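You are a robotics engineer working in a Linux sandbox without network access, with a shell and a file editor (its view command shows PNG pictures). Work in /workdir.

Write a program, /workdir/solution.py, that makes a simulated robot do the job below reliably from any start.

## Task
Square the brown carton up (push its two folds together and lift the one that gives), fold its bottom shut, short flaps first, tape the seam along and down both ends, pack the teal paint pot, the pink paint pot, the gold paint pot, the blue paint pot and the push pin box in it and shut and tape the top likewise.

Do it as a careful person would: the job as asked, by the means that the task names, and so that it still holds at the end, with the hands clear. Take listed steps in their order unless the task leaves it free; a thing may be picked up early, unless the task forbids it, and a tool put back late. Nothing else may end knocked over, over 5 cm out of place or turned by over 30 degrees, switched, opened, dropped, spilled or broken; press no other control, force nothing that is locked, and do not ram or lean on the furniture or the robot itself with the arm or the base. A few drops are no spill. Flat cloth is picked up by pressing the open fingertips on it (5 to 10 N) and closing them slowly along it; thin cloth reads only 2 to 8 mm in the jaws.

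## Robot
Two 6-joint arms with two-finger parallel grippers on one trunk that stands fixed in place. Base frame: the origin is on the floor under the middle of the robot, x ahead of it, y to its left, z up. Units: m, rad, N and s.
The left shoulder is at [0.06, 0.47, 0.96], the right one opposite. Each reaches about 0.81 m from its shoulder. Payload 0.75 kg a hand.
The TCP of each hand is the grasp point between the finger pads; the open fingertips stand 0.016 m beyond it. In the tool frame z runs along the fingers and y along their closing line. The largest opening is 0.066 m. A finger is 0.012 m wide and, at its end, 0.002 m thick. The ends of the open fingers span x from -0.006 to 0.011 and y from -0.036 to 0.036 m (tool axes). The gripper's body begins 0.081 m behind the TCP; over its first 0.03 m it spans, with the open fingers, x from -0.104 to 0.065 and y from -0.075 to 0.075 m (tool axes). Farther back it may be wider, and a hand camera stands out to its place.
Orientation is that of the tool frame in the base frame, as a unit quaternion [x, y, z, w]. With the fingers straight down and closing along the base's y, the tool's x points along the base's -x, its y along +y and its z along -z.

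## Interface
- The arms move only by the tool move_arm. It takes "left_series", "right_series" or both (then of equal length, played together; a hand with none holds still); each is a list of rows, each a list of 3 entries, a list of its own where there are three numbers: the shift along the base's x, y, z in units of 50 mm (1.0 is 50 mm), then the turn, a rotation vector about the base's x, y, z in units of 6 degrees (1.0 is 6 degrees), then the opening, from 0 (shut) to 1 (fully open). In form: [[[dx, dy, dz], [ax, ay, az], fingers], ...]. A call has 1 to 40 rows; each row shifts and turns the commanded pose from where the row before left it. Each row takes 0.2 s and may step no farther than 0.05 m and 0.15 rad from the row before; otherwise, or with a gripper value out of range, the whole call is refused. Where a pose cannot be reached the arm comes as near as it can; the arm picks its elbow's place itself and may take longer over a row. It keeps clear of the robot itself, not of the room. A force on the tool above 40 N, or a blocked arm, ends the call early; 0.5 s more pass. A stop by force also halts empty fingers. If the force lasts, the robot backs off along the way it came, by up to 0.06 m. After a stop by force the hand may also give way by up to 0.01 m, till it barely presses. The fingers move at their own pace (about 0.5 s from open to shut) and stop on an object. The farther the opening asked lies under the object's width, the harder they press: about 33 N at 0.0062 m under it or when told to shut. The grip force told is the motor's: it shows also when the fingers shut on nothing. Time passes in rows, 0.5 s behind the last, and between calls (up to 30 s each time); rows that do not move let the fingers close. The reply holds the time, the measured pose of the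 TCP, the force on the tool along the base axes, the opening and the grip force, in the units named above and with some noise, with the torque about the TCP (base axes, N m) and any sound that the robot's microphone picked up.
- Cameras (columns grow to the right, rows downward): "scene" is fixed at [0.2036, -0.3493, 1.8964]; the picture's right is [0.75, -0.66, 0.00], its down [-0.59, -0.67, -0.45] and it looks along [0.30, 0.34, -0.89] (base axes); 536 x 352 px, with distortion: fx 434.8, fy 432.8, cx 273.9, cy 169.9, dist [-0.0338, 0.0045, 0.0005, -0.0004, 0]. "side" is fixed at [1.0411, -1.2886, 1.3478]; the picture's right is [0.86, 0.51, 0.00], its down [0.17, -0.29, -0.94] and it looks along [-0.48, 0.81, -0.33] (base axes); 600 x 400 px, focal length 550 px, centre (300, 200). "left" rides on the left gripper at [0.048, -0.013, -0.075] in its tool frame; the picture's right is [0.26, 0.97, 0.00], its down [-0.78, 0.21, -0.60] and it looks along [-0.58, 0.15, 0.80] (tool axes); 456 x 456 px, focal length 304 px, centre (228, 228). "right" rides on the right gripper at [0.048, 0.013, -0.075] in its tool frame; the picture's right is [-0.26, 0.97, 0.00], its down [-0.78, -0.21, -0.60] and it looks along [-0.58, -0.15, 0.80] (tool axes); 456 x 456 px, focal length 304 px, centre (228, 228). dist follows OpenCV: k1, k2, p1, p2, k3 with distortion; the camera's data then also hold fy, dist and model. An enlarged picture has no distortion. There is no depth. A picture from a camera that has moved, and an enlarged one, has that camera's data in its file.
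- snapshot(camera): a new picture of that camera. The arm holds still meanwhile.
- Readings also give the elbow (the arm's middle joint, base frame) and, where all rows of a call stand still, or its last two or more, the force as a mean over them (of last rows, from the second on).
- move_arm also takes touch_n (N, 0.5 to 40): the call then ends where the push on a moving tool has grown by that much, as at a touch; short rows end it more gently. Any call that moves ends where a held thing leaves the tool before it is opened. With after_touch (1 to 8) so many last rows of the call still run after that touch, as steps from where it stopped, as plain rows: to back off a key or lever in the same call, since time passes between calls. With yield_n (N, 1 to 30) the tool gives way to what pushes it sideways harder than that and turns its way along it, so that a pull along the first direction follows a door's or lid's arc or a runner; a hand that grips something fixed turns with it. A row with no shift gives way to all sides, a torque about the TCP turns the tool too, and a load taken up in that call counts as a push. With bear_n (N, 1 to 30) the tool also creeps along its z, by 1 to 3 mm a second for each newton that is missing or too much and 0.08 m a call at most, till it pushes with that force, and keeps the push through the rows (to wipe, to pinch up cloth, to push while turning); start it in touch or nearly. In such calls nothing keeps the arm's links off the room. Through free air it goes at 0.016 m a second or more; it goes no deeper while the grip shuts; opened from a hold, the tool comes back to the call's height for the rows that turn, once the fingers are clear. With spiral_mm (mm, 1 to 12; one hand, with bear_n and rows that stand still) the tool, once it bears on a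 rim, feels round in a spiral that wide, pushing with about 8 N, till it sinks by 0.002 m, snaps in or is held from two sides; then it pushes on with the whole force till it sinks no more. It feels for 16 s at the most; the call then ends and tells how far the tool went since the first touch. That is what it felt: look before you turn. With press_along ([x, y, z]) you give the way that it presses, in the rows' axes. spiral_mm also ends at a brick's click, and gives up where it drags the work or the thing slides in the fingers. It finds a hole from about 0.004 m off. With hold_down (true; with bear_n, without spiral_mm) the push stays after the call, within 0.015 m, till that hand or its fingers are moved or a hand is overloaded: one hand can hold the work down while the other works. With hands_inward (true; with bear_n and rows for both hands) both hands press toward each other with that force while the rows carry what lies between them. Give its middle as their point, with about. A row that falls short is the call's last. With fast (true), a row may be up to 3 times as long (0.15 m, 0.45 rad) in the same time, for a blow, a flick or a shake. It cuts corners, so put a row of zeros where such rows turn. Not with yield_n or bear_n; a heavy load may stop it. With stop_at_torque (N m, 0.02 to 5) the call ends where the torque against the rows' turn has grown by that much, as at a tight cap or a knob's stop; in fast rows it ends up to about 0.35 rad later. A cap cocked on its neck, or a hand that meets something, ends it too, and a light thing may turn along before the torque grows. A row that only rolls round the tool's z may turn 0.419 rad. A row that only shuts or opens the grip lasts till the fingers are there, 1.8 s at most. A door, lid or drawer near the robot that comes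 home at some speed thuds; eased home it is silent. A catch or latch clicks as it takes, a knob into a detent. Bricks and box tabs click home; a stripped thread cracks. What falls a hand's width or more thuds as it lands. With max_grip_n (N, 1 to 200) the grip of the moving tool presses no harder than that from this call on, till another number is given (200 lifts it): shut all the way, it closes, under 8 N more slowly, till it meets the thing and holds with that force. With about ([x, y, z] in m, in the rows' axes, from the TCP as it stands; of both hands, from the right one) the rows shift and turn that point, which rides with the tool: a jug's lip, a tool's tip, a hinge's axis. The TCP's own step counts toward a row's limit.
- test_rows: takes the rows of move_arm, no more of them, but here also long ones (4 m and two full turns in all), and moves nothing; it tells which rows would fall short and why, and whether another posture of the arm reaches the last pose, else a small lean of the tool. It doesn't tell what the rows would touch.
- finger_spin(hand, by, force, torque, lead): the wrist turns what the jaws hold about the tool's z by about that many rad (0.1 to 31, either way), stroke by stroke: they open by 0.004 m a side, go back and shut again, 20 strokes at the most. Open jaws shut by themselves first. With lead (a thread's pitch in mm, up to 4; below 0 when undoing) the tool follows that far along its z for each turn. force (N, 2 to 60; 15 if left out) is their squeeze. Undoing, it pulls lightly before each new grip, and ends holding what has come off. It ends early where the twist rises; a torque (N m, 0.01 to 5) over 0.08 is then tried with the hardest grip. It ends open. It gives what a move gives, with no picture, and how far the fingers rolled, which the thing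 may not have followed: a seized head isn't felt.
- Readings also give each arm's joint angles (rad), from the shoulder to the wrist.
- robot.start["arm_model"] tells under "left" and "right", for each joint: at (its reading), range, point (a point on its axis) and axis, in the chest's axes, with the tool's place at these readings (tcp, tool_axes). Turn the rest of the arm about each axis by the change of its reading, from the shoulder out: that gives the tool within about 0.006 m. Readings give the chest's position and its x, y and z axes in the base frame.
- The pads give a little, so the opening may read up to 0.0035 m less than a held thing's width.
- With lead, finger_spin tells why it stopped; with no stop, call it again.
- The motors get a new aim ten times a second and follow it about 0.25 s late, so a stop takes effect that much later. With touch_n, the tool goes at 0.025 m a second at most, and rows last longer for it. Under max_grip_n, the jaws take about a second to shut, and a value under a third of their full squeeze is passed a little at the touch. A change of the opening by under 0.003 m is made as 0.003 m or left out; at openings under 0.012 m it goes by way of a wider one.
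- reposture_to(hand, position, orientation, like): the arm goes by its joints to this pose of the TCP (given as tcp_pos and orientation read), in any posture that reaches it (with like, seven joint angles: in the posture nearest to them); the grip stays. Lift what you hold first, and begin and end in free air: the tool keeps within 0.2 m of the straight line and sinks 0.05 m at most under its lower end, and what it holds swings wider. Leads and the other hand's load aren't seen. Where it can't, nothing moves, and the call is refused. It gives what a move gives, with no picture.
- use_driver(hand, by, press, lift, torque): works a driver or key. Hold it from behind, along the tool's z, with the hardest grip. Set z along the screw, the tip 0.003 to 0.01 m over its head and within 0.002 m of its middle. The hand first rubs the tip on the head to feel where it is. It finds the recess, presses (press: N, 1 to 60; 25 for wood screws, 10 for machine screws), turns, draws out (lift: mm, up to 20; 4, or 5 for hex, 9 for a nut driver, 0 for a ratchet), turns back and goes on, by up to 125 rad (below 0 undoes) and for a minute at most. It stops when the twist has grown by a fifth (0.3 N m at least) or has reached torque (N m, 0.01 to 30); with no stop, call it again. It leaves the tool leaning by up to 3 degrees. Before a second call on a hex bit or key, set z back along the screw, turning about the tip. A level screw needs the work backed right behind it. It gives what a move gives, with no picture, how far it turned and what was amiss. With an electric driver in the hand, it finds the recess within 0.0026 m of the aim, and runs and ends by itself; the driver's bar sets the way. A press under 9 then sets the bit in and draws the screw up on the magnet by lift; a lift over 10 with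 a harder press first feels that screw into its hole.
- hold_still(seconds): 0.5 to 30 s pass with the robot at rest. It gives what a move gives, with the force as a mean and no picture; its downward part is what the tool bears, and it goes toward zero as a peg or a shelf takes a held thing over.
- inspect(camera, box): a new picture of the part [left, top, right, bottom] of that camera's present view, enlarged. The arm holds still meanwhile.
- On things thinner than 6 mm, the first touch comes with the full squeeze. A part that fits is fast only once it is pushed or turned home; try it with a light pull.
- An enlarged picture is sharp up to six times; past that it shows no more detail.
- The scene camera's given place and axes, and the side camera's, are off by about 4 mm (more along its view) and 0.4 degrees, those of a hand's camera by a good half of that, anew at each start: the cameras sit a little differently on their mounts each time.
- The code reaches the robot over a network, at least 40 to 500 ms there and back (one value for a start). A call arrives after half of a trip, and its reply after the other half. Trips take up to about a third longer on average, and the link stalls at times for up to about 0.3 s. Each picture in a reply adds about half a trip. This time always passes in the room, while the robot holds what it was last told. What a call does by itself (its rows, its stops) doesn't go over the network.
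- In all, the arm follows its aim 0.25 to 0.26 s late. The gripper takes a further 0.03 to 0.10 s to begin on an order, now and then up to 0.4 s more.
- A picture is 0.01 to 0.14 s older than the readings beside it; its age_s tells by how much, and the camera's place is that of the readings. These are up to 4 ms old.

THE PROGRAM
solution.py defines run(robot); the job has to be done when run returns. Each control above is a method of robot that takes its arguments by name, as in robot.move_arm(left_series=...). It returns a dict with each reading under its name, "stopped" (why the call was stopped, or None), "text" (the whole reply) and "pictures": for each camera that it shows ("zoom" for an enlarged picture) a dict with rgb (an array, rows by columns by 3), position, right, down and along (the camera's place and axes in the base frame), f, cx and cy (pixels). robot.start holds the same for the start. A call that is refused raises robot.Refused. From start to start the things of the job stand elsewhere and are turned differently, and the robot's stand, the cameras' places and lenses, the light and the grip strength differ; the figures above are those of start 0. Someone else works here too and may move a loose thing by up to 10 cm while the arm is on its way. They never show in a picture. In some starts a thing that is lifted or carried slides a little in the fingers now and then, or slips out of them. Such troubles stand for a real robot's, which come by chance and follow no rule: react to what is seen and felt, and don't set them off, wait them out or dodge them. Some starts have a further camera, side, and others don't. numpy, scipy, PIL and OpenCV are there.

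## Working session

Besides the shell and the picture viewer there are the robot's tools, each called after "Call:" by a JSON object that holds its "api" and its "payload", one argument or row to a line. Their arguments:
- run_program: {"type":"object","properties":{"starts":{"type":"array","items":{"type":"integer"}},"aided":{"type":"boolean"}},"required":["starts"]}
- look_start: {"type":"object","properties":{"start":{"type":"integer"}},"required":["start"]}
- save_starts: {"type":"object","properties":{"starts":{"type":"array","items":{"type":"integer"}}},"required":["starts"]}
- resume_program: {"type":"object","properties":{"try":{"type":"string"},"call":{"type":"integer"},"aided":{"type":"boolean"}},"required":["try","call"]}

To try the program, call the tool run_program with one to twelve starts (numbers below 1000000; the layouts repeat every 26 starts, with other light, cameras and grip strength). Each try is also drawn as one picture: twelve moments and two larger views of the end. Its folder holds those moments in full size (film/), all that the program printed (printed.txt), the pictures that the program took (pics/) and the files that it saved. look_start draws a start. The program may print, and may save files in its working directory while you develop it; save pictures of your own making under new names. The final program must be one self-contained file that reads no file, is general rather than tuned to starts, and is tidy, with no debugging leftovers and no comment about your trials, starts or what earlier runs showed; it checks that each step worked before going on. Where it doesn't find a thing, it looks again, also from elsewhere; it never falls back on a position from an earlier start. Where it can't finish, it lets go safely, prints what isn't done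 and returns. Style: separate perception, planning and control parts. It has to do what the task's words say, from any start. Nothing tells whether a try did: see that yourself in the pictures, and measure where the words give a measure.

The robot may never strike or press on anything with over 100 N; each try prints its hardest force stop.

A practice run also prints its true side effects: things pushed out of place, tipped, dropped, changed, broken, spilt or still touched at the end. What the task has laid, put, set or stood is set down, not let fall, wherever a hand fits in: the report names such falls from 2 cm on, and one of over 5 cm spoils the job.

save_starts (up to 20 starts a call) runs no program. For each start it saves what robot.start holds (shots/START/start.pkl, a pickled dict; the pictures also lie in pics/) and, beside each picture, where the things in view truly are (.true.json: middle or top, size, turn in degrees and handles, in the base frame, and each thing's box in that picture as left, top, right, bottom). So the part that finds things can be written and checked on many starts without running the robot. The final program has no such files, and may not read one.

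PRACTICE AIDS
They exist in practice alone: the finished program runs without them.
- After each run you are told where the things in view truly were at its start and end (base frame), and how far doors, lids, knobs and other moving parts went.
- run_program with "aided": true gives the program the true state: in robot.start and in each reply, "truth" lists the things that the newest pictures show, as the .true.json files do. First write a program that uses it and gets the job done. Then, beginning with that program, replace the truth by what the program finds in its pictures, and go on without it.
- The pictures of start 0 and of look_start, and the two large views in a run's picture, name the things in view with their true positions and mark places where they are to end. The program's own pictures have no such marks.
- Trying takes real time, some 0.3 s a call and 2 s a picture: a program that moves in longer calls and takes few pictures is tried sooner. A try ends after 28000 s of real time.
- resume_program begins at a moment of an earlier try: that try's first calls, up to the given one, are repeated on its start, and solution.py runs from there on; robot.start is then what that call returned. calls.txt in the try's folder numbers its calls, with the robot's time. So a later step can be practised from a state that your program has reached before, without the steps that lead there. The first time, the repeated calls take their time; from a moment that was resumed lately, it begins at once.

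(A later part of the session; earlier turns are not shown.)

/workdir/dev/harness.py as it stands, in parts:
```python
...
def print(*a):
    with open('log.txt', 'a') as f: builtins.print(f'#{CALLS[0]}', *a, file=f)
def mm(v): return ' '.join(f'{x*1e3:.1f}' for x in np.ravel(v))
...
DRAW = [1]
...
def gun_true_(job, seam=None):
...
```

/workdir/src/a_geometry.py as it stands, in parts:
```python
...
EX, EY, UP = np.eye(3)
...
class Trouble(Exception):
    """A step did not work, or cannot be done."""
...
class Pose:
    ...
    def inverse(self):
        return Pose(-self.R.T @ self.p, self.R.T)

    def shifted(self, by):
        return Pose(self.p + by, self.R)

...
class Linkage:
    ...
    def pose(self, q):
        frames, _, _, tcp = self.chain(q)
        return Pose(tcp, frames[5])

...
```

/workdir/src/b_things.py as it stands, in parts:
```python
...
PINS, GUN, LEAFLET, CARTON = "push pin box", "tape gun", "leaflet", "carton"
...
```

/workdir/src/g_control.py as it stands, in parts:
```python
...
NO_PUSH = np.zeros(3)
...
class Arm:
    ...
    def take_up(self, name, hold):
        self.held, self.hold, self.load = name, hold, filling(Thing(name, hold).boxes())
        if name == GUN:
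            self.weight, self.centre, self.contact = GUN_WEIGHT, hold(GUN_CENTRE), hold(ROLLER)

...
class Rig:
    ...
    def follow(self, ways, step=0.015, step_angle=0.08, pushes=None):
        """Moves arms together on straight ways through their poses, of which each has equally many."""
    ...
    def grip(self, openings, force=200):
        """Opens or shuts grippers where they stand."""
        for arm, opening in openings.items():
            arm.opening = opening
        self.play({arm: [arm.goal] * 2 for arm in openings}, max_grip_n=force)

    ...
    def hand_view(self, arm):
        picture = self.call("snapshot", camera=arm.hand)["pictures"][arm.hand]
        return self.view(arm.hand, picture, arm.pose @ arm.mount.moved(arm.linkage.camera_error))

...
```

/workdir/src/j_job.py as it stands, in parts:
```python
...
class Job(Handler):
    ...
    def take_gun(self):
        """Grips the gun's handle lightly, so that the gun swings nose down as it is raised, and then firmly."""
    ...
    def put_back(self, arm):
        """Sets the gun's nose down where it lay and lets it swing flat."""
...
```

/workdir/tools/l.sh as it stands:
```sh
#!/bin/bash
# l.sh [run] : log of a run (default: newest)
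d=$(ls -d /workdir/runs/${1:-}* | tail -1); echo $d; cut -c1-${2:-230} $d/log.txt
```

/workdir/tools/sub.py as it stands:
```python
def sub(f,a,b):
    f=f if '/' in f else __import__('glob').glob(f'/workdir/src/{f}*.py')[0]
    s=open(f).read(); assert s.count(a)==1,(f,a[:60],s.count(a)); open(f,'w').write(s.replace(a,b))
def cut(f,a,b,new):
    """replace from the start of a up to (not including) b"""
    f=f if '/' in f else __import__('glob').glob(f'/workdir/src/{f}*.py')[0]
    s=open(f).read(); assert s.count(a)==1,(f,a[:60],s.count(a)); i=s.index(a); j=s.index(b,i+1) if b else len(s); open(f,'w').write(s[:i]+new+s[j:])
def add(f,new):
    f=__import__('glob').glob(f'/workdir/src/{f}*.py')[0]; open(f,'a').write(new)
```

```bash
cd /workdir; sed -n 1,270p src/j_job.py
```

```text
# ======================================================================================
# Control: the steps of the job
# ======================================================================================

CLAMP = 10.0
RELEASE_OPENING = 0.061
ALL_FLAPS = {(wall, end): 0.06 for wall in WALLS for end in (BOTTOM, TOP)}
BOTTOM_FLAPS = [(wall, BOTTOM) for wall in WALLS]


class Job(Handler):

    def __init__(self, robot):
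        super().__init__(robot)
        self.gun_place = None

    def make_room(self):
        start = self.carton.wall_frame("front")
        gap = start.gap_to(flat_carton(*FLAT_PLACE, self.world.table).wall_frame("front"))
        swept = [cuboid((-0.105, -0.01, -0.124), (0.255, 0.1, 0.124), frame=start.moved(gap * share)) for share in (0.1, 0.4, 0.7, 1)]
        self.clear_space(WORK_SPACE + swept)

    def lay_straight(self):
        """Slides the flat carton to where both hands get at its folds."""
        goal = flat_carton(*FLAT_PLACE, self.world.table)

        def done():
            gap = self.carton.pose.gap_to(goal.pose)
            return np.linalg.norm(gap[:2]) < 0.02 and abs(gap[5]) < rad(4)

        def slide():
            ways = self.approach(CARTON, lambda: self.plan_both(
                lambda hand: sliding_ways(self.carton, goal, hand), 0, ["table"], [CARTON]), 0)
            self.rig.follow({arm: way[:1] for arm, way in ways.items()})
            self.rig.press({arm: -UP * 6 for arm in ways})
            self.rig.follow({arm: way[1:-1] for arm, way in ways.items()}, 0.008)
            self.rig.press({arm: NO_PUSH for arm in ways})
            self.rig.follow({arm: way[-1:] for arm, way in ways.items()})
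            self.world.put(goal)
            self.look_again(CARTON, *self.arms)

        self.persist("laying the carton straight", done, slide)

    def open_out(self):
        """Pushes the two folds together and lifts the one that gives."""
        slants = itertools.cycle(np.radians((39, 34, 42)))

        def squeeze():
            self.lay_straight()
            slant = next(slants)
            ways = self.approach(CARTON, lambda: self.plan_both(
                lambda hand: [(0, fold_way(self.carton, hand, slant))], FOLD_OPENING, ["table"], [CARTON], EITHER_ROLL[:1]), FOLD_OPENING)
            flat, across = self.carton, self.carton.wall_frame("front").R[:, 0]
            self.rig.follow({arm: way[:1] for arm, way in ways.items()}, 0.012)
            self.rig.follow({arm: way[1:2] for arm, way in ways.items()}, 0.004, pushes={arm: -UP * 2 for arm in ways})
            self.rig.press({self.left: -UP * 7})
            went = level(self.rig.bear({self.right: -across * 5 - UP * 2})[self.right])
            self.rig.press({self.left: across * 9 - UP * 7, self.right: -across * 9 - UP})
            print("z", mm([arm.pose.p[2] for arm in ways]), mm([arm.target.p[2] for arm in ways]), mm(went))
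            ways[self.right] = [pose.shifted(went) for pose in ways[self.right]]
            for reached, corner in enumerate(SQUARING[1:], 2):
                force = np.interp(corner, (rad(16), rad(42)), (15, 3))
                self.rig.follow({arm: [way[reached]] for arm, way in ways.items()}, 0.005,
                                pushes={self.left: across * force - UP * 7, self.right: -across * force})
                span = np.linalg.norm(self.right.pose.p - self.left.pose.p) - np.linalg.norm(self.right.target.p - self.left.target.p)
                print("span", dg(corner), mm(span), TRUE.get("brown carton left wall",{}).get("now"))
                if rad(20) < corner < rad(50) and not -0.016 < span < 0.007:
                    break
            self.rig.wait(2)
            self.rig.follow({arm: way[reached:0:-1][:5] for arm, way in ways.items()}, pushes={arm: NO_PUSH for arm in ways})
            self.rig.follow({self.left: [self.left.target.shifted(UP * 0.03 - across * 0.03)],
                             self.right: [self.right.target.shifted(UP * 0.01 + across * 0.05)]})
            self.world.put(flat.changed(corner=rad(32)))
            self.look_again(CARTON, *self.arms, corner=0.15, or_else=[flat])

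        self.persist("opening the carton out", lambda: self.carton.corner > rad(22), squeeze, 5)

    def stand_up(self):
        """Lifts the carton by its upper bottom flap and stands it on its open top."""
        def lift():
            self.park(self.left)
            pinch, lifted, over, landing, end, clear = self.approach(CARTON, lambda: {
                self.right: self.plan(self.right, raising_ways(self.carton), RAISE_OPENING, without=[CARTON])}, RAISE_OPENING)[self.right]
            lying = self.carton
            self.rig.follow({self.right: [pinch]})
            self.right.opening = 0
            self.rig.follow({self.right: [pinch, lifted]}, 0.03)
            self.rig.wait(3)
            self.rig.follow({self.right: [over]})
            self.rig.follow({self.right: [landing, end]}, 0.006)
            self.rig.grip({self.right: PINCH_OPENING})
            self.rig.follow({self.right: [clear]})
            self.world.put(standing_carton(*STAND_PLACE, self.world.table, HUNG_CORNER))
            self.look_again(CARTON, self.right, corner=0.2, flaps=ALL_FLAPS, or_else=[lying])

        self.persist("standing the carton up", lambda: self.carton.pose.R[2, 2] > 0.9, lift)

    def steer(self, walls, place, bends=()):
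        """Takes the carton by two opposite upright flaps, bends it to some corner angles and carries it to a place."""
        def plan():
            cartons = carried(self.carton, place, bends)
            return self.plan_both(lambda hand: steering_ways(cartons, wall_for(cartons[-1], walls, hand)), PINCH_OPENING, without=[CARTON])

        ways = self.approach(CARTON, plan, PINCH_OPENING, corner=0.05, flaps=ALL_FLAPS)
        self.rig.follow({arm: way[:1] for arm, way in ways.items()})
        self.rig.grip({arm: 0 for arm in ways})
        self.rig.follow({arm: way[1:-1] for arm, way in ways.items()}, 0.012, 0.06)
        self.rig.grip({arm: PINCH_OPENING for arm in ways})
        self.rig.follow({arm: way[-1:] for arm, way in ways.items()})
        self.world.put(carried(self.carton, place, bends)[-1])
        self.look_again(CARTON, *self.arms, corner=0.12, flaps=ALL_FLAPS)

    def bring_to(self, place, within=0.015):
        """Carries the carton by its upper long flaps to a place (x, y, yaw), unless it is there."""
        def there():
            pose = self.carton.pose
            return np.linalg.norm(pose.p[:2] - place[:2]) < within and abs(wrap(2 * (pose.yaw - place[2]))) / 2 < within * 5

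        self.persist("moving the carton", there, lambda: self.steer(LONG_WALLS, place))

    def square_up(self):
        """Opens the flat carton out, stands it up and bends it past square, so that it keeps its shape."""
        self.make_room()
        self.open_out()
        self.stand_up()
        self.persist("bending the carton square", lambda: abs(self.carton.corner - np.pi / 2) < rad(8),
                     lambda: self.steer(SHORT_WALLS, FOLD_PLACE, np.radians((151 if self.carton.corner < np.pi / 2 else 70, 90))))

    # Folding

    def upper_flaps(self, walls):
        return [self.carton.flaps[wall, self.carton.upper_end] for wall in walls]

    def push_flaps(self, ways, pushes, steps):
        """Drives hands through some steps of their ways, each pushing along its own row of directions."""
        for i in steps:
            lag = self.rig.drive({arm: ways[arm][i] for arm in pushes}, {arm: pushes[arm][i] for arm in pushes}, 12)
            print(i, mm(lag), [round(float(np.linalg.norm(a.push)), 1) for a in self.arms], angles_(), TRUE.get("brown carton", {}).get("centre"))
            if lag > 0.02:
                raise Trouble("the flaps jam")

    def let_spring(self, ways, farthest):
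        """Takes the hands back along their ways, and sees how far the flaps, which were bent so far, have sprung back."""
        side_(self, self.carton.pose.p + UP * .05, .2)
        self.rig.press({arm: NO_PUSH for arm in ways})
        count = min(map(len, ways.values())) * 2 // 3
        self.rig.follow({arm: way[::-1][:count] + [way[-count].shifted(UP * 0.07)] for arm, way in ways.items()})
        end = self.carton.upper_end
        self.world.put(self.carton.changed(flaps={(wall, end): sprung_back(angle) for wall, angle in farthest.items()}))
        self.look_again(CARTON, *self.arms, corner=0.03, flaps={(wall, end): 0.25 for wall in WALLS})

    def fold_pair(self, walls, farthest):
        """Pushes two opposite upper flaps at once, inward or outward as far as an angle."""
        moving = [(wall, self.carton.upper_end) for wall in walls]
        angles = folding_angles(self.carton, walls, farthest)
        ways = self.approach(CARTON, lambda: self.plan_both(
            lambda hand: folding_ways(self.carton, wall_for(self.carton, walls, hand), angles), 0, walls, moving),
            0, corner=0.03, flaps={flap: 0.1 for flap in moving})
        self.rig.follow({arm: way[:1] for arm, way in ways.items()}, 0.012)
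        pushes = {arm: folding_pushes(self.carton, wall_for(self.carton, walls, arm.hand), angles) for arm in ways}
        self.push_flaps(ways, pushes, range(1, len(angles)))
        self.let_spring(ways, {wall: farthest for wall in walls})

    def press_shut(self, arm, wall, bracing):
        """Pushes an upper long flap shut with one hand, and gives its way. The other hand keeps its place, pushing along `bracing`."""
        flap, other = (wall, self.carton.upper_end), self.rig.other(arm)
        angles = folding_angles(self.carton, [wall], np.pi / 2)
        way = self.approach(CARTON, lambda: {arm: self.plan(
            arm, folding_ways(self.carton, wall, angles), 0, WALLS, [(each, flap[1]) for each in SHORT_WALLS + (wall,)], other.balls)},
            0, flaps={flap: 0.2})[arm]
        self.rig.follow({arm: way[:1]}, 0.012)
        pushes = {arm: folding_pushes(self.carton, wall, angles)}
        if bracing is not None:
            pushes[other] = [bracing] * len(way)
        self.push_flaps({arm: way, other: [other.target] * len(way)}, pushes, range(1, len(way)))
        self.world.put(self.carton.changed(flaps={flap: np.pi / 2}))
        return way

    def fold_long_flaps(self):
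        """The left hand rolls one long flap over while the right holds the short ones down; then both are pressed shut."""
        end, left, right = self.carton.upper_end, self.left, self.right
        first, second = (wall_for(self.carton, LONG_WALLS, hand) for hand in HANDS)
        moving = [(wall, end) for wall in SHORT_WALLS + (first,)]

        def plan():
            angles = np.linspace(self.carton.flaps[first, end], ROLLED, 7)
            return self.plan_both(lambda hand: rolling_ways(self.carton, first, angles) if hand == "left"
                                  else holding_ways(self.carton, second, len(angles)), (ROLL_OPENING, FULL_OPENING), SHORT_WALLS, moving)

        ways = self.approach(CARTON, plan, (ROLL_OPENING, FULL_OPENING), corner=0.03, flaps={(wall, end): 0.1 for wall in WALLS})
        self.rig.follow({left: ways[left][:1]}, 0.012)
        self.rig.grip({left: 0})
        self.rig.drive({right: ways[right][0]}, {right: -UP}, 8)
        self.rig.follow({left: ways[left][1:-1]}, 0.006)
        print(angles_(), TRUE.get("brown carton", {}).get("centre"))
        side_(self, self.carton.pose.p + UP * .05, .2)
        self.rig.follow({right: ways[right][-1:]}, pushes={right: NO_PUSH})
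        self.world.put(self.carton.changed(flaps={**dict.fromkeys(moving, rad(88)), (first, end): ROLLED}))
        ways[right] = self.press_shut(right, second, self.carton.wall_frame(first).R[:, 1])
        self.rig.press({left: NO_PUSH, right: -UP * 14})
        self.rig.grip({left: ROLL_OPENING / 2})
        self.rig.follow({left: ways[left][-1:]})
        self.world.put(self.carton.changed(flaps={(first, end): sprung_back(ROLLED)}))
        ways[left] = self.press_shut(left, first, None)
        self.rig.press({arm: -UP * 10 for arm in ways}, 8)
        self.let_spring(ways, dict.fromkeys(LONG_WALLS, np.pi / 2))

    def fold_shut(self):
        """Folds the upper flaps, the short ones first. Over the packed things these cannot be bent as far."""
        def short_flaps():
            self.bring_to(FOLD_PLACE)
            self.fold_pair(SHORT_WALLS, rad(128 if self.world.packed else 142))

        def long_flaps():
            self.bring_to(WORK_PLACE)
            self.fold_long_flaps()

        self.persist("folding the short flaps", lambda: min(self.upper_flaps(SHORT_WALLS)) > rad(66), short_flaps)
        self.persist("folding the long flaps", lambda: min(self.upper_flaps(LONG_WALLS)) > rad(38), long_flaps)

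    def turn_over(self):
        """Clamps the carton between the hands, rolls it over in the air and sets it down on its bottom."""
        def plan():
            for skew, sense in itertools.product(np.radians((6, 12, 0, 18)), (1, -1)):
                states[:] = overturned(self.carton.slid(0, 0, skew), self.world.table, sense)
                with contextlib.suppress(Trouble):
                    return self.plan_both(lambda hand: clamping_ways(states, wall_for(states[0], LONG_WALLS, hand)), FULL_OPENING, without=[CARTON])
            raise Trouble("the hands cannot turn the carton over")

        def squeeze(carton, down=0):
            return {arm: carton.wall_frame(wall_for(states[0], LONG_WALLS, arm.hand)).R[:, 1] * CLAMP - UP * down for arm in self.arms}

        states = []
        ways = self.approach(CARTON, plan, FULL_OPENING, corner=0.02)
        self.rig.follow({arm: way[:1] for arm, way in ways.items()}, 0.008)
        self.rig.follow({arm: way[1:2] for arm, way in ways.items()}, 0.002, pushes=squeeze(states[0]))
        for i, carton in enumerate(states[1:], 2):
            self.rig.follow({arm: [way[i]] for arm, way in ways.items()}, 0.01, 0.07, squeeze(carton, 2 * (carton is states[-1])))
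            span = np.linalg.norm(self.right.pose.p - self.left.pose.p) - np.linalg.norm(self.right.target.p - self.left.target.p)
            print("span", i, mm(span), [TRUE["brown carton"][k] for k in ("centre", "yaw", "tilt")] if TRUE else None, m0(carton.wall_frame("front").p))
            if span < -0.02:
                raise Trouble("the carton is no longer between the hands")
            if i % 2 == 1: side_(self, carton.pose.p, .25)
        self.rig.press({arm: NO_PUSH for arm in ways})
        self.rig.follow({arm: way[-1:] for arm, way in ways.items()})
        self.world.put(states[-1])
        self.look_again(CARTON, *self.arms, corner=0.03, flaps={(wall, TOP): 0.1 for wall in WALLS})

    # Packing

    def packing_room(self, arm, opening, *touching):
        return self.room(arm, opening, ("table",) + touching, BOTTOM_FLAPS)

    def packing_grips(self, arm, name):
        """The leans and rolls of the tool with which a thing goes into the carton easily, best first."""
        thing, options = self.world[name], []
        for lean, roll in itertools.product(np.radians((14, 20) if name == PINS else (26, 32)), EITHER_ROLL):
            hold = (grasp(thing, lean, thing.pose.yaw + np.pi / 2) @ roll).inverse() @ thing.pose
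            room = self.packing_room(arm, RELEASE_OPENING, name).carrying(filling(thing.changed(hold).boxes()))
            options += [(score, lean, roll) for score, _ in ranked_ways(room, packing_ways(self.carton, name, hold), None, 0.002, AS_GIVEN, 1)]
        if not options:
            raise Trouble(f"there is no room for the {name}")
        return [option[1:] for option in sorted(options, key=lambda option: -option[0])]

    def put_in(self, name):
        arm = self.arm_for(name)
        self.park(self.rig.other(arm))
        grips = self.packing_grips(arm, name)
```

```bash
cd /workdir; sed -n 271,490p src/j_job.py; cat dev/harness.py; cat dev/t7.py; cat tools/b.sh
```

```text
        def pick():
            for lean, roll in grips:
                with contextlib.suppress(NoWay):
                    return {arm: self.plan(arm, grasp_ways(self.world[name], lean), FULL_OPENING, ["table"], [name], rolls=(roll,))}
            raise NoWay(f"the {name} cannot be taken as it has to be")

        def lower():
            return {arm: self.plan(arm, packing_ways(self.carton, name, arm.hold), RELEASE_OPENING, ["table"], BOTTOM_FLAPS, least=0.001, rolls=AS_GIVEN)}

        try:
            grip, = self.approach(name, pick, FULL_OPENING)[arm]
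        except NoWay:
            return self.shift_item(name, WORK_SPACE + self.world[name].boxes())
        self.take(arm, name, grip)
        self.rig.follow({arm: [grip.shifted(UP * 0.06)]})
        arm.check_hold()
        self.travel(arm, lower()[arm][0])
        self.look_at_load(arm)
        print("hold", mm(arm.hold.p), dg(rotvec_of(arm.hold.R)), TRUE.get(name, {}).get("centre"), TRUE.get(name, {}).get("tilt"))
        down, = self.approach(CARTON, lower, 0, flaps={(wall, TOP): 0.04 for wall in WALLS})[arm]
        above = arm.target
        print("gap", mm(self.packing_room(arm, RELEASE_OPENING).clearance(arm.linkage.joints(through([above, down]))).min()), m0(self.carton.floor.inverse()((down @ arm.hold).p)), dg(math.acos(-down.R[2, 2])))
        try:
            self.rig.follow({arm: [above.moved(above.gap_to(down) * 0.7)]})
            self.rig.settle(arm)
            self.rig.follow({arm: [down]}, 0.008, pushes={arm: -UP * 1.5})
            print("down", mm(arm.pose.p - down.p), TRUE.get(name, {}).get("foot_top_z"), TRUE.get(name, {}).get("tilt"), TRUE.get("brown carton", {}).get("centre"), angles_())
            if arm.pose.p[2] - down.p[2] > 0.012:
                raise Trouble(f"the {name} does not reach the carton's floor")
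            self.release(arm, RELEASE_OPENING, self.carton.floor.p[2])
        finally:
            self.rig.follow({arm: [above]}, pushes={arm: NO_PUSH})
        self.look_inside(arm, name)

    def nudge(self, name):
        pot = self.world[name]
        arm = self.left if pot.pose.p[1] < self.carton.pose.p[1] else self.right
        self.park(self.rig.other(arm))
        start, end, above = self.approach(CARTON, lambda: {arm: self.plan(
            arm, nudging_ways(self.carton, self.world[name]), 0, ["table", name], BOTTOM_FLAPS, least=0)}, 0)[arm]
        try:
            self.rig.follow({arm: [start]})
            self.rig.settle(arm)
            self.rig.grip({arm: FULL_OPENING})
            self.rig.follow({arm: [end]}, 0.005, pushes={arm: unit(end.p - start.p)})
        finally:
            arm.opening = 0.04
            self.rig.follow({arm: [start, above]}, pushes={arm: NO_PUSH})
        along = self.carton.floor.inverse()(self.world[name].pose.p)[0]
        self.world.put(self.world[name].slid(*self.carton.floor.R[:2, 0] * (math.copysign(POT_CORNER, along) - along), 0))
        self.look_inside(arm, name)

    def open_wide(self):
        """Sees to it that the carton stands at its place for packing, with its long flaps bent outward."""
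        self.bring_to(PACK_PLACE, 0.03)
        self.persist("bending the long flaps outward", lambda: max(self.upper_flaps(LONG_WALLS)) < rad(-14),
                     lambda: self.fold_pair(LONG_WALLS, rad(-47)))

    def pack(self):
        def put_in():
            self.open_wide()
            self.put_in(name)

        for name in ITEMS:
            self.persist(f"packing the {name}", lambda: self.carton.holds(self.world[name]), put_in, 5)
            self.world.packed.add(name)
            if name in POTS:
                self.persist(f"pushing the {name} into its corner", lambda: abs(self.carton.floor.inverse()(
                    self.world[name].pose.p)[0]) > POT_CORNER - 0.009, lambda: self.nudge(name))

    # Taping

    def take_gun(self):
        """Grips the gun's handle lightly, so that the gun swings nose down as it is raised, and then firmly."""
        arm, last_seen = self.right, self.world[GUN].pose
        way = self.approach(GUN, lambda: {arm: self.plan(
            arm, raising_gun_ways(self.world[GUN]), GUN_OPENING, ["table"], [GUN], rolls=AS_GIVEN)}, GUN_OPENING)[arm]
        lying = self.world[GUN].pose
        if self.gun_place is None or np.linalg.norm(lying.p - last_seen.p) > 0.025:
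            self.gun_place = lying
        self.rig.follow({arm: way[:1]}, 0.012)
        self.rig.bear({arm: -UP * 2})
        way = [pose.shifted(UP * (arm.pose.p[2] + 0.0015 - way[0].p[2])) for pose in way]
        self.rig.follow({arm: way[:1]}, 0.001, pushes={arm: NO_PUSH})
        self.rig.grip({arm: 0}, 10)
        if not fits_in(GUN, arm.width):
            raise Trouble("the fingers did not shut on the gun's handle")
        self.rig.follow({arm: way[1:-1]}, 0.012, pushes={arm: UP * 2})
        self.rig.grip({arm: 0})
        arm.take_up(GUN, way[-2].inverse() @ on_its_nose(lying, GUN_TILT) @ Pose(EX * GUN_CREEP))
        self.rig.follow({arm: way[-1:]}, 0.012, pushes={arm: NO_PUSH})
        arm.check_hold()

    def look_at_gun(self, *views):
        """Measures how the gun lies in the right hand, with the scene camera and in some further views."""
        arm = self.right
        arm.check_hold()
        gun = Thing(GUN, arm.pose @ self.right.hold)
        views = [view for view in views if view] + [self.rig.scene_view(gun.pose.p, 0.22)]
        gun, fit = measure(views, gun, self.around(), gun.slips_in(arm.pose, 0.008, 0.06))
        if fit.share < 0.28:
            raise Trouble("the gun does not lie in the hand as it should")
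        self.right.take_up(GUN, arm.pose.inverse() @ gun.pose)

    def put_back(self, arm):
        """Sets the gun's nose down where it lay and lets it swing flat."""
        if arm.held != GUN:
            return super().put_back(arm)

        def plan():
            way = best_way(self.room(arm, touching=["table"]).carrying(NO_LOAD), lowering_gun_ways(self.gun_place, self.right.hold), arm.goal, rolls=AS_GIVEN)
            if way is None:
                raise Trouble("the gun cannot be put back")
            return way

        way = plan()
        self.travel(arm, way[0])
        print(gun_true_(self))
        self.look_at_gun()
        print(gun_true_(self))
        way = plan()
        self.rig.follow({arm: way[:2]}, 0.008)
        arm.check_hold()
        arm.unload()
        self.rig.grip({arm: 0}, 10)
        self.rig.follow({arm: way[2:-1]}, 0.012)
        self.rig.grip({arm: GUN_OPENING})
        self.rig.follow({arm: way[-1:]})
        self.world.put(Thing(GUN, self.gun_place))
        self.look_again(GUN, arm)

    def gun_balls(self, seam, places):
        """The balls that the right arm and the gun fill at some places of the seam."""
        q = self.right.linkage.joints([seam.gun_at(place) @ self.right.hold.inverse() for place in places])
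        if not joint_margin(q).min() > 0:
            raise Trouble("the gun cannot be led along the seam")
        middles, radii = self.right.linkage.balls(q, self.right.width, self.right.load)
        return middles.reshape(-1, 3), np.tile(radii, len(q))

    def set_roller(self, seam, place, by_way_of):
        """Leads the roller, just clear of the carton, by some places to another, and presses it on there."""
        arm, outward = self.right, seam.at(place)[1]
        first, *rest = (seam.gun_at(each, 0.008) @ arm.hold.inverse() for each in by_way_of)
        self.rig.follow({arm: [first]}, 0.004, pushes={arm: NO_PUSH})
        print("free", m0(seam.frame.inverse()(arm.pose(arm.contact))), gun_true_(self, seam))
        self.rig.follow({arm: rest or [first]}, 0.008)
        print("free", m0(seam.frame.inverse()(arm.pose(arm.contact))), gun_true_(self, seam))
        self.rig.follow({arm: [seam.gun_at(place) @ arm.hold.inverse()]}, 0.003, pushes={arm: -outward * ROLLER_PRESS})

    def roll_tape(self, seam, start, end):
        """Draws the pressed roller over a face of the carton, step by step from where it is found to be.

        The gun rocks in the fingers as it is pressed, so its hold is corrected by where the face lies.
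        """
        arm, pull, place = self.right, 1.0, start
        _, outward, onward = seam.at(start)
        for _ in range(int((end - start) / 0.008) + 3):
            arm.check_hold()
            gone = arm.pose(arm.contact) - seam.at(start)[0]
            place = max(place, start + gone @ onward)
            print("tape", m0(place), m0(seam.frame.inverse()(arm.pose(arm.contact))), round(pull, 1), m0(arm.width), gun_true_(self, seam))
            arm.take_up(GUN, arm.hold.shifted(-outward @ arm.pose.R * (gone @ outward)))
            if place > end - 0.004:
                return
            self.rig.follow({arm: [seam.gun_at(min(place + 0.016, end)) @ arm.hold.inverse()]}, 0.008,
                            pushes={arm: onward * pull - outward * ROLLER_PRESS})
            pull = np.clip(pull + 0.4 * arm.missing(onward)[1], 0, 6)
        raise Trouble("the gun sticks")

    def tape_stroke(self):
        """Holds the flaps shut with the left hand and draws the tape up the far end, along the seam and down the near end."""
        left, right, end = self.left, self.right, self.carton.upper_end
        flaps = [(wall, end) for wall in WALLS]
        seam = Seam(self.carton)
        self.travel(right, seam.gun_at(Seam.START, 0.045).shifted(UP * 0.02) @ self.right.hold.inverse())
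        self.look_at_gun(self.glance(left, right.pose(self.right.hold((0.07, 0, 0))), 0.3, 0.15, leaning(seam.frame.R[:, 0], rad(65))))
        print("free", m0(seam.frame.inverse()(right.pose(right.contact))), gun_true_(self, seam), gun_true_(self))
        hanging = self.right.hold
        astride = self.approach(CARTON, lambda: {left: self.plan(
            left, astride_ways(Seam(self.carton)), FULL_OPENING, WALLS, flaps, self.gun_balls(Seam(self.carton), (Seam.START, -0.12, Seam.CAUGHT)))},
            FULL_OPENING, flaps=dict.fromkeys(flaps, 0.1))[left]
        self.rig.follow({left: astride}, 0.008, pushes={left: -UP * 8})
        self.rig.press({left: -UP * HOLD_DOWN})
        self.world.put(self.carton.changed(flaps=dict.fromkeys(flaps, np.pi / 2)))
        seam = Seam(self.look_again(CARTON, left, corner=0.02))
        self.set_roller(seam, Seam.START, [Seam.START - 0.008])
        self.roll_tape(seam, Seam.START, -Seam.WALL - 0.006)
        self.set_roller(seam, 0.012 - Seam.FLAT, np.linspace(-Seam.WALL, 0.008 - Seam.FLAT, 4))
        self.roll_tape(seam, 0.012 - Seam.FLAT, Seam.CAUGHT)

        self.rig.press({left: NO_PUSH})
        self.rig.follow({left: [backed(left.target, 0.04)]})
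        way = self.plan(left, side_hold_ways(seam), 0, WALLS, flaps, self.gun_balls(seam, np.linspace(Seam.CAUGHT, Seam.END, 8)))
        self.travel(left, way[0], 0)
        self.rig.follow({left: way[1:]}, 0.008)
        self.rig.press({left: -UP * HOLD_DOWN})
        seam = Seam(self.look_again(CARTON, left))
        self.roll_tape(seam, Seam.CAUGHT, Seam.FLAT - 0.006)
        right.take_up(GUN, hanging @ GUN_DROOP)
        self.set_roller(seam, Seam.WALL + 0.022, np.linspace(Seam.FLAT, Seam.WALL + 0.02, 5))
        self.roll_tape(seam, Seam.WALL + 0.022, Seam.END)
        side_(self, self.carton.pose.p + UP * .05, .2)
        self.rig.sounds.clear()
        for k, pitch in enumerate(degrees(-52, -30, 5), 1):
            self.rig.follow({right: [seam.gun_at(Seam.END + 0.004 * k, 0.001 * k, pitch) @ self.right.hold.inverse()]}, 0.008,
                            pushes={right: seam.frame.R[:, 0] * 7 - UP * 3})
            print("cut", dg(pitch), mm(seam.frame.inverse()(right.pose(right.contact))), gun_true_(self, seam))
            if any("snap" in sound for sound in self.rig.sounds):
                break
        self.rig.press({right: NO_PUSH})
        away = seam.gun_at(Seam.END, 0.03, pitch) @ self.right.hold.inverse()
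        self.rig.follow({right: [away, away.shifted(UP * 0.09)]}, 0.01)
        self.rig.press({left: NO_PUSH})
        self.rig.follow({left: way[:1]})
        side_(self, self.carton.pose.p + UP * .05, .2)


# ---------------------------------------------------------------- development harness
import builtins, glob, io, pickle, time, traceback
np.set_printoptions(precision=3, suppress=True, linewidth=200)
CALLS = [0]; TRUE = {}; REC = []; JOB = [None]
def print(*a):
    with open('log.txt', 'a') as f: builtins.print(f'#{CALLS[0]}', *a, file=f)
def mm(v): return ' '.join(f'{x*1e3:.1f}' for x in np.ravel(v))
def m0(v): return ' '.join(f'{x*1e3:.0f}' for x in np.ravel(v))
def dg(v): return ' '.join(f'{math.degrees(x):.1f}' for x in np.ravel(v))
def angles():
    t = TRUE.get('brown carton inside', {})
    return 'TRUE ' + ' '.join(n.split()[2][0] + n.split()[3][0].upper() + f"={t['now']:.0f}" for n, t in sorted(TRUE.items()) if 'now' in t and t['fresh'] and abs(t['now']) > 1 and 'back wall' not in n)
class Spy:
    def __init__(s, r): s._r = r; s.start = r.start; s.Refused = r.Refused
    def __getattr__(s, n):
        f = getattr(s._r, n)
        def g(**kw):
            CALLS[0] += 1; r = f(**kw)
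            if 'truth' in r:
                for t in TRUE.values(): t['fresh'] = False
                TRUE.update({t['name']: {**t, 'fresh': True} for t in r['truth']})
            ex = [l for l in r['text'].split('\n') if l.startswith('heard')]
            if ex or r.get('stopped'): print('   ', *ex, r.get('stopped') or '')
            if n == 'move_arm' and JOB[0]:
                for a in JOB[0].arms:
                    if a.hand + '_series' in kw:
                        a.read(r); REC.append((CALLS[0], a.hand, a.goal, a.q, a.nominal.joints([a.aim])[0], a.heading, a.push, a.force, r[a.hand + '_wrist_torque'], len(kw[a.hand + '_series'])))
                        if VERBOSE[0]:
                            g = a.target.gap_to(a.pose)
                            print('     ', a.hand[0], 'p', ' '.join(f'{x*1e3:.0f}' for x in a.pose.p), '| off', mm(g[:3]), '|', dg(g[3:]), '| push', a.push.round(0), 'F', a.force.round(0), 'w', mm(a.width))
                if VERBOSE[0] > 1: print('     ', angles())
            return r
        return g
VERBOSE = [0]
class P(pickle.Pickler):
    def persistent_id(s, o):
        if isinstance(o, Spy): return 'robot'
        if isinstance(o, type) and globals().get(o.__name__) is o: return o.__name__
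class U(pickle.Unpickler):
    def persistent_load(s, i): return s.robot if i == 'robot' else globals()[i]
def checkpoint(job, tag):
    with open(f'cp_{tag}_{CALLS[0]}.pkl', 'wb') as f: P(f).dump((job, TRUE))
    print('== checkpoint', tag, '|', angles())
def restore(robot, run, tag):
    f = sorted(glob.glob(f'/workdir/runs/{run}*/cp_{tag}_*.pkl'))[0]
    u = U(open(f, 'rb')); u.robot = robot; job, t = u.load(); TRUE.update(t); CALLS[0] = int(f.split('_')[-1][:-4]); return job
TNAME = {GUN: 'red tape gun', CARTON: 'brown carton', LEAFLET: 'carton leaflet'}
def compare(thing):
    t = TRUE.get(TNAME.get(thing.name, thing.name))
    if thing.name == CARTON:
        fl = ' '.join(w[0] + 'TB'[e > 0] + f'={math.degrees(a):.0f}' for (w, e), a in sorted(thing.flaps.items()) if abs(a) > .02)
        f = thing.wall_frame('front')
        return f'EST corner {dg(thing.corner)} {fl} front {mm(f.p)} yaw {dg(f.yaw)} | {angles()} front {t and (t["centre"], t["yaw"], t["tilt"])}'
    return f'EST {thing.name} {mm(thing.pose.p)} yaw {dg(thing.pose.yaw)} TRUE {t and (t["centre"], t["yaw"], t["tilt"], t["fresh"])}'
_measure = measure
def measure(views, thing, *a, **k):
    out, fit = _measure(views, thing, *a, **k)
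    print('   measure', f'share {fit.share:.2f} of {fit.seen}', compare(out))
    if DRAW[0] > 1:
        with open(f'm_{CALLS[0]:03d}_{thing.name[:4]}.pkl', 'wb') as f: P(f).dump((views, thing, a, k, TRUE))
    if DRAW[0]:
        for i, v in enumerate(views):
            im = np.clip(v.rgb[..., ::-1] * 300, 0, 255).astype('uint8').copy()
            o = Outline(v, v.pose, Boxes(out.boxes() + [Box(b.name, b.pose, b.half, None, b.drum) for b in a[0]]))
            if len(o.index):
                for p, inner, d, c in zip(o.pixels, o.inner, *o.search(v, np.full(len(o.index), 4.))):
                    cv2.circle(im, tuple(int(round(x * 8)) for x in p), 10, ((255, 128, 0) if inner else (0, 255, 0)) if abs(d) < 2 and c > .15 else (0, 0, 255), -1, cv2.LINE_AA, 3)
            cv2.imwrite(f'fit_{CALLS[0]:03d}_{thing.name[:4]}{i}.png', im)
    return out, fit
DRAW = [1]
def side(job, point, radius, cam='side'):
    P0 = job.rig.pics.get(cam)
    if P0 is None: return
    v = View(P0, camera_pose(P0)); px, d = v.project(vec(*point)); k = radius * v.focal / d
    job.rig.robot.inspect(camera=cam, box=[int(x) for x in (*np.clip(px - k, 0, v.size - 20), *np.clip(px + k, 20, v.size))])
def run(robot):
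    robot = Spy(robot); t0 = time.process_time()
    if RESUME: job = restore(robot, *RESUME)
    else:
        job = Job(robot); job.rig.pics = {k: v for k, v in robot.start['pictures'].items() if k in ('side', 'scene')}
    JOB[0] = job
    try: trial(job)
    except Exception: print(traceback.format_exc())
    print('end, cpu', round(time.process_time() - t0, 1), angles()); pickle.dump(REC, open('rec.pkl', 'wb'))
angles_ = angles
side_ = side
def gun_truth(G0):
    from scipy.optimize import least_squares
    t = TRUE['red tape gun']; c = vec(*t['centre']); hd = vec(*t['handles'][0]) - c
    def res(v):
        G = turn(v) @ G0
        return np.r_[(G @ [-.0931, -.0176, 0] - hd) / .0006, (math.degrees(math.acos(np.clip(G[2, 2], -1, 1))) - t['tilt']) / .4, wrap(math.atan2(G[1, 0], G[0, 0]) - rad(t['yaw'])) * math.hypot(G[0, 0], G[1, 0]) / .006, v * .5]
    return Pose(c, turn(least_squares(res, np.zeros(3)).x) @ G0)
def gun_true_(job, seam=None):
    if not TRUE.get('red tape gun', {}).get('fresh'): return ''
    est = job.right.pose @ job.right.hold; g = gun_truth(est.R); h = g.inverse() @ job.right.pose
    out = f'| hold {mm(h.p)} rot {dg(rotvec_of(h.R @ np.diag([1., -1, -1])))}'
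    if seam:
        t = TRUE['brown carton']; yaw = rad(t['yaw']); c = vec(*t['centre']); f = Pose.on_level(*c + heading(yaw + np.pi / 2) * (HALF_WIDTH + BOARD / 2) + UP * (LONG_HINGE + BOARD / 2), yaw)
        if np.linalg.norm(f.p - seam.frame.p) > .05: f = Pose.on_level(*c - heading(yaw + np.pi / 2) * (HALF_WIDTH + BOARD / 2) + UP * (LONG_HINGE + BOARD / 2), yaw)
        out = f'| T {m0(f.inverse()(g(ROLLER)))} psi {math.degrees(math.atan2(-g.R[:, 0] @ seam.frame.R[:, 0], -g.R[2, 0])):.0f} C {m0(f.p[:2])} {t["yaw"]:.0f}'
    else: out += f' EST {mm(job.right.hold.inverse().p)} rot {dg(rotvec_of(job.right.hold.inverse().R @ np.diag([1., -1, -1])))}'
    return out
RESUME=('111_start4','folded')
def trial(job):
    DRAW[0]=0
    call=job.rig.call; W=[]
    def c(name,**k):
        r=call(name,**k)
        if name=='move_arm' and 'right_series' in k and k['right_series'][-1][2]==0: W.append(r['right_width'])
        return r
    job.rig.call=c
    for x in (-.052,-.046,-.049,-.056,-.060,-.052,-.056,-.046):
        GUN_GRIP[0]=x; W.clear()
        job.take_gun(); print('PICK',x,mm(W),gun_true_(job))
        job.rig.hand_view(job.right)
        job.put_back(job.right); print('PICK back',TRUE['red tape gun']['centre'],TRUE['red tape gun']['yaw'])
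#!/bin/bash
# build a development version: b.sh trialfile
cd /workdir; cat src/*.py dev/harness.py dev/$1.py > solution.py; python3 -m py_compile solution.py && python3 -m pyflakes solution.py 2>/dev/null | grep -v redefinition; true
```

```bash
cd /workdir; sed -i 's/for x in (-.052,-.046,-.049,-.056,-.060,-.052,-.056,-.046):/for x in (-.058,-.058,-.062,-.062,-.056,-.056,-.066,-.060):/' dev/t7.py; PYTHONPATH=tools python3 - <<'E'
from sub import *
sub('j','''        if fit.share < 0.28:
            raise Trouble("the gun does not lie in the hand as it should")
        self.right.take_up(GUN, arm.pose.inverse() @ gun.pose)
''','''        if fit.share > 0.28:
            arm.take_up(GUN, arm.pose.inverse() @ gun.pose)
        return fit.share > 0.28
''')
E
tools/b.sh t7; ls runs | tail -3; cat tools/lt.sh
```

```text
115_start4
116_start4
117_start4
#!/bin/bash
/workdir/tools/l.sh "$1" ${2:-150} | sed 's/ *heard: rip.*/ rip/' | awk '{if ($2=="rip") printf "r "; else print}' | head -${3:-70}
```

Call:
{"api": "resume_program", "payload": {
  "try": "111_start4",
  "call": 726,
  "aided": true
}}

```text
start 4: the program ran to its end; ended at 1958 s after 169 calls; force stops 0; side effects: none; picture: runs/118_start4/film.png
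truly, at the start (base frame, m): brown carton middle [0.463, 0.092, 0.742], turned -93.0 degrees; teal paint pot middle [0.59, 0.215, 0.76], turned -79.0 degrees; brown carton inside top [0.421, 0.095, 0.818], turned -93.0 degrees; pink paint pot middle [0.61, 0.322, 0.76], turned -102.0 degrees; gold paint pot middle [0.499, -0.312, 0.76], turned -84.0 degrees; blue paint pot middle [0.743, -0.344, 0.76], turned -105.0 degrees; push pin box middle [0.463, 0.29, 0.757], turned -90.0 degrees; brown carton left bottom flap middle [0.382, 0.127, 0.748], turned to 0.0 degrees (shut 90.0, open 0.0); brown carton back bottom flap middle [0.369, -0.053, 0.751], turned to 0.0 degrees (shut 90.0, open 0.0); brown carton front bottom flap middle [0.377, 0.097, 0.742], turned to 0.0 degrees (shut 90.0, open 0.0); brown carton left wall middle [0.464, 0.123, 0.748], turned to 2.0 degrees (shut 90.0, open 0.0); brown carton back wall middle [0.455, -0.057, 0.751], turned to 178.0 degrees (shut 90.0, open 0.0); brown carton left top flap middle [0.547, 0.118, 0.748], turned to 0.0 degrees (shut 90.0, open 0.0); brown carton front top flap middle [0.549, 0.088, 0.742], turned to 0.0 degrees (shut 90.0, open 0.0); brown carton back top flap middle [0.542, -0.062, 0.751], turned to 0.0 degrees (shut 90.0, open 0.0)
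truly, at the end (base frame, m): brown carton middle [0.371, -0.116, 0.79], turned 145.0 degrees; push pin box middle [0.406, -0.055, 0.764], turned 13.0 degrees; brown carton back top flap middle [0.439, -0.012, 0.862], turned to 51.1 degrees (shut 90.0, open 0.0); red tape gun middle [0.526, -0.481, 0.769], turned 17.0 degrees; brown carton front top flap middle [0.388, -0.091, 0.861], turned to 53.0 degrees (shut 90.0, open 0.0); brown carton right top flap middle [0.357, -0.012, 0.835], turned to 88.1 degrees (shut 90.0, open 0.0); brown carton left top flap middle [0.469, -0.092, 0.835], turned to 88.2 degrees (shut 90.0, open 0.0); brown carton back wall middle [0.456, 0.012, 0.79], turned to 91.4 degrees (shut 90.0, open 0.0); brown carton right wall middle [0.326, 0.01, 0.79], turned to 88.6 degrees (shut 90.0, open 0.0); brown carton back bottom flap middle [0.434, -0.019, 0.742], turned to 90.0 degrees (shut 90.0, open 0.0); brown carton right bottom flap middle [0.357, -0.012, 0.745], turned to 89.7 degrees (shut 90.0, open 0.0); brown carton left bottom flap middle [0.469, -0.092, 0.745], turned to 89.7 degrees (shut 90.0, open 0.0); brown carton front bottom flap middle [0.392, -0.084, 0.742], turned to 90.0 degrees (shut 90.0, open 0.0); carton leaflet middle [0.768, -0.025, 0.873], turned -88.0 degrees
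truly, parts that move: brown carton left bottom flap turns from 90 (shut) to 0 (open) degrees: 0 at the start, 0 to 89.7 on the way, 89.7 at the end; brown carton back bottom flap turns from 90 (shut) to 0 (open) degrees: 0 at the start, 0 to 90 on the way, 90 at the end; brown carton front bottom flap turns from 90 (shut) to 0 (open) degrees: 0 at the start, 0 to 90 on the way, 90 at the end; brown carton left wall turns from 90 (shut) to 0 (open) degrees: 2 at the start, 2 to 88.6 on the way, 88.6 at the end; brown carton back wall turns from 90 (shut) to 0 (open) degrees: 178 at the start, 91.4 to 178 on the way, 91.4 at the end; brown carton left top flap turns from 90 (shut) to 0 (open) degrees: 0 at the start, 0 to 88.2 on the way, 88.2 at the end; brown carton front top flap turns from 90 (shut) to 0 (open) degrees: 0 at the start, 0 to 53 on the way, 53 at the end; brown carton back top flap turns from 90 (shut) to 0 (open) degrees: 0 at the start, 0 to 51.1 on the way, 51.1 at the end
```

```bash
cd /workdir; grep -h -E "PICK|Error|Trouble" $(ls -d runs/* | tail -1)/log.txt | cut -c1-220
```

```text
#739 PICK -0.058 19.9 19.7 19.4 19.4 | hold -62.0 -10.0 -18.4 rot 12.1 -40.5 -5.6 EST -69.1 -18.0 -11.6 rot 0.0 -42.0 -0.0
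#748 PICK back [0.52, -0.481, 0.769] 18.0
#761 PICK -0.058 22.1 22.3 22.1 22.1 | hold -61.9 -13.5 -13.2 rot 4.1 -45.1 -2.2 EST -69.4 -18.0 -11.3 rot 0.0 -42.0 0.0
#770 PICK back [0.52, -0.48, 0.769] 17.0
#782 PICK -0.062 22.1 22.3 22.1 21.8 | hold -66.4 -14.4 -13.0 rot 4.5 -47.1 -2.4 EST -73.5 -18.0 -11.2 rot 0.0 -42.0 0.0
#791 PICK back [0.522, -0.481, 0.769] 17.0
#803 PICK -0.062 22.1 22.1 21.6 21.6 | hold -67.0 -11.2 -14.4 rot 13.8 -44.1 -6.3 EST -73.5 -18.0 -11.2 rot 0.0 -42.0 0.0
#812 PICK back [0.522, -0.48, 0.769] 17.0
#824 PICK -0.056 22.1 22.1 21.6 21.6 | hold -60.6 -13.2 -13.7 rot 5.7 -44.6 -2.5 EST -67.6 -18.0 -11.1 rot 0.0 -42.0 0.0
#833 PICK back [0.522, -0.479, 0.769] 17.0
#845 PICK -0.056 21.8 22.1 21.8 21.6 | hold -59.7 -12.5 -14.2 rot 5.7 -44.8 -2.4 EST -67.5 -18.0 -11.2 rot 0.0 -42.0 -0.0
#854 PICK back [0.521, -0.48, 0.769] 17.0
#866 PICK -0.066 21.8 22.3 22.1 21.8 | hold -69.7 -13.4 -13.9 rot 4.9 -50.0 -3.0 EST -77.0 -18.0 -11.7 rot 0.0 -42.0 0.0
#875 PICK back [0.518, -0.483, 0.769] 15.0
#886 PICK -0.06 21.8 22.3 21.8 21.8 | hold -68.1 -12.4 -13.4 rot 8.8 -47.9 -4.2 EST -71.2 -18.0 -11.6 rot 0.0 -42.0 -0.0
#895 PICK back [0.526, -0.481, 0.769] 17.0
```

```bash
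cd /workdir; ls runs/118_start4/pics | grep right | tr '\n' ' '; python3 - <<'E'
import cv2,glob,numpy as np
fs=sorted(glob.glob('runs/118_start4/pics/*right.png'))
print(len(fs))
E
```

```text
803_right.json 803_right.png 814_right.json 814_right.png 822_right.json 822_right.png 824_right.json 824_right.png 836_right.json 836_right.png 845_right.json 845_right.png 847_right.json 847_right.png 858_right.json 858_right.png 866_right.json 866_right.png 868_right.json 868_right.png 879_right.json 879_right.png 887_right.json 887_right.png 889_right.json 889_right.png 901_right.json 901_right.png 909_right.json 909_right.png 911_right.json 911_right.png 922_right.json 922_right.png 930_right.json 930_right.png 932_right.json 932_right.png 944_right.json 944_right.png 952_right.json 952_right.png 954_right.json 954_right.png 964_right.json 964_right.png 972_right.json 972_right.png 24
```

```bash
cd /workdir; python3 - <<'E'
import cv2,numpy as np
ims=[cv2.imread(f'runs/118_start4/pics/{n}_right.png') for n in (814,836,858,879)]
m=np.vstack([np.hstack(ims[:2]),np.hstack(ims[2:])]); cv2.imwrite('view/m.png',cv2.resize(m,None,fx=1.3,fy=1.3,interpolation=cv2.INTER_CUBIC))
E
```

```text
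(no output)
```

View /workdir/view/m.png

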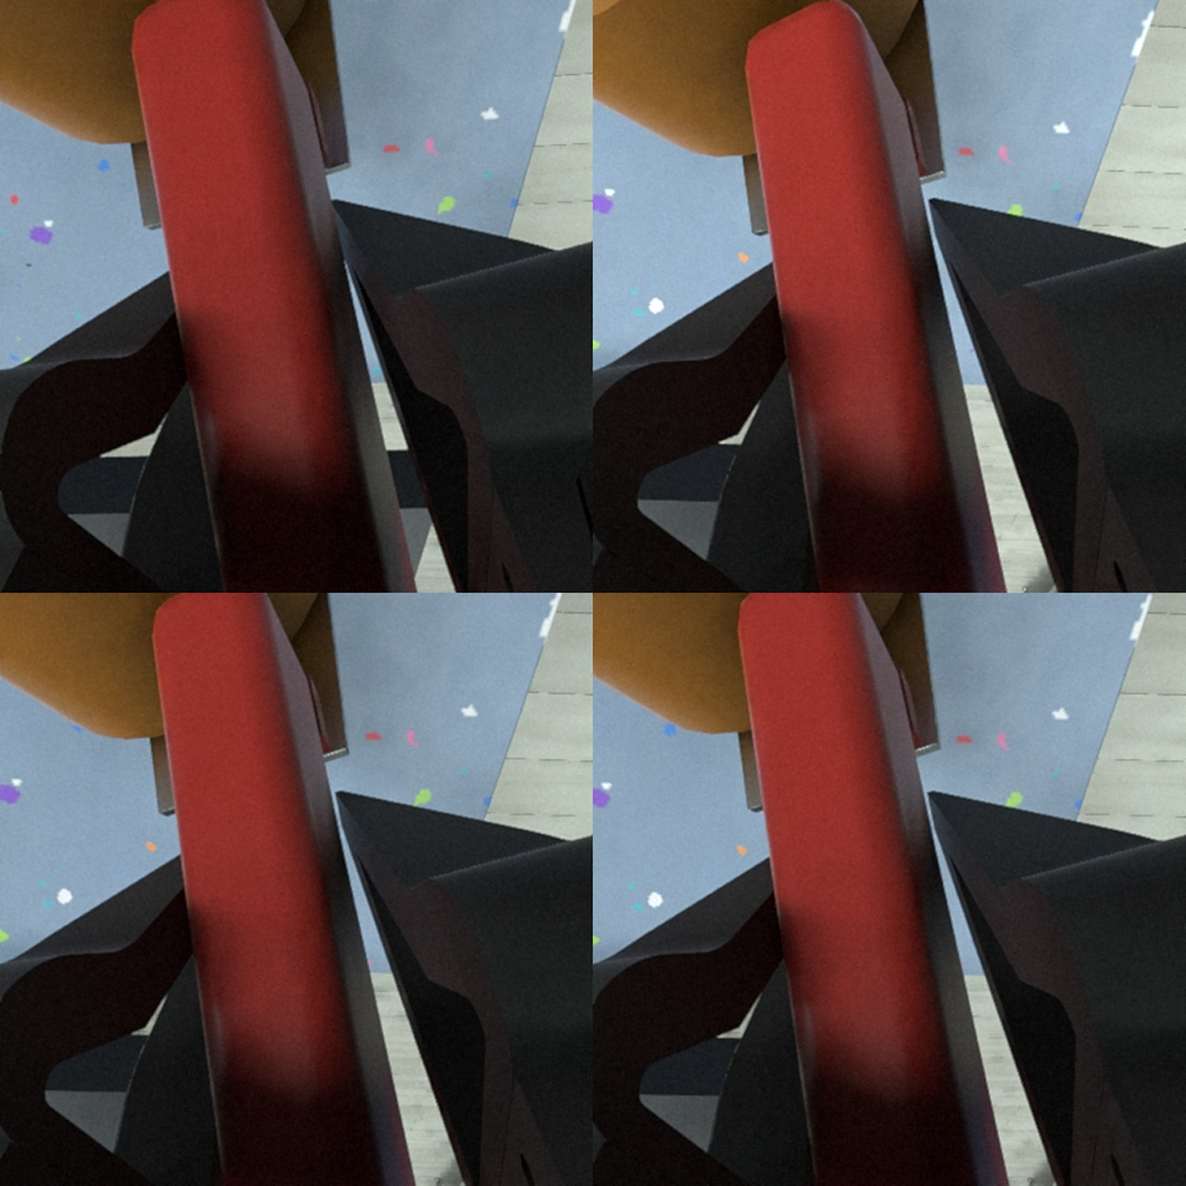

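```bash
cd /workdir; PYTHONPATH=tools python3 - <<'E'
from sub import *
sub('j','''        way = [pose.shifted(UP * (arm.pose.p[2] + 0.0015 - way[0].p[2])) for pose in way]
        self.rig.follow({arm: way[:1]}, 0.001, pushes={arm: NO_PUSH})
        self.rig.grip({arm: 0}, 10)
''','''        low = arm.pose.p[2]
        way = [pose.shifted(UP * (arm.pose.p[2] + XP[0] - way[0].p[2])) for pose in way]
        self.rig.follow({arm: way[:1]}, 0.001, pushes={arm: -UP * XP[2]})
        self.rig.grip({arm: 0}, XP[1])
        print("PICK z", mm(low), mm(arm.pose.p[2]), mm(arm.width))
        self.rig.grip({arm: 0}, 10)
''')
E
cat > dev/t7.py <<'E'
RESUME=('111_start4','folded')
XP=[0,0,0]
def trial(job):
    DRAW[0]=0
    call=job.rig.call; W=[]
    def c(name,**k):
        r=call(name,**k)
        if name=='move_arm' and 'right_series' in k and k['right_series'][-1][2]==0: W.append(r['right_width'])
        return r
    job.rig.call=c
    for x in ((0,30,1),(0,30,1),(0,30,0),(0,20,0),(0.005,10,0),(0.009,10,0),(0,30,2),(0.0015,30,0)):
        XP[:]=x; W.clear()
        job.take_gun(); print('PICK',x,mm(W),gun_true_(job))
        job.rig.hand_view(job.right)
        job.put_back(job.right); print('PICK back',TRUE['red tape gun']['centre'],TRUE['red tape gun']['yaw'])
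E
tools/b.sh t7
```

```text
(no output)
```

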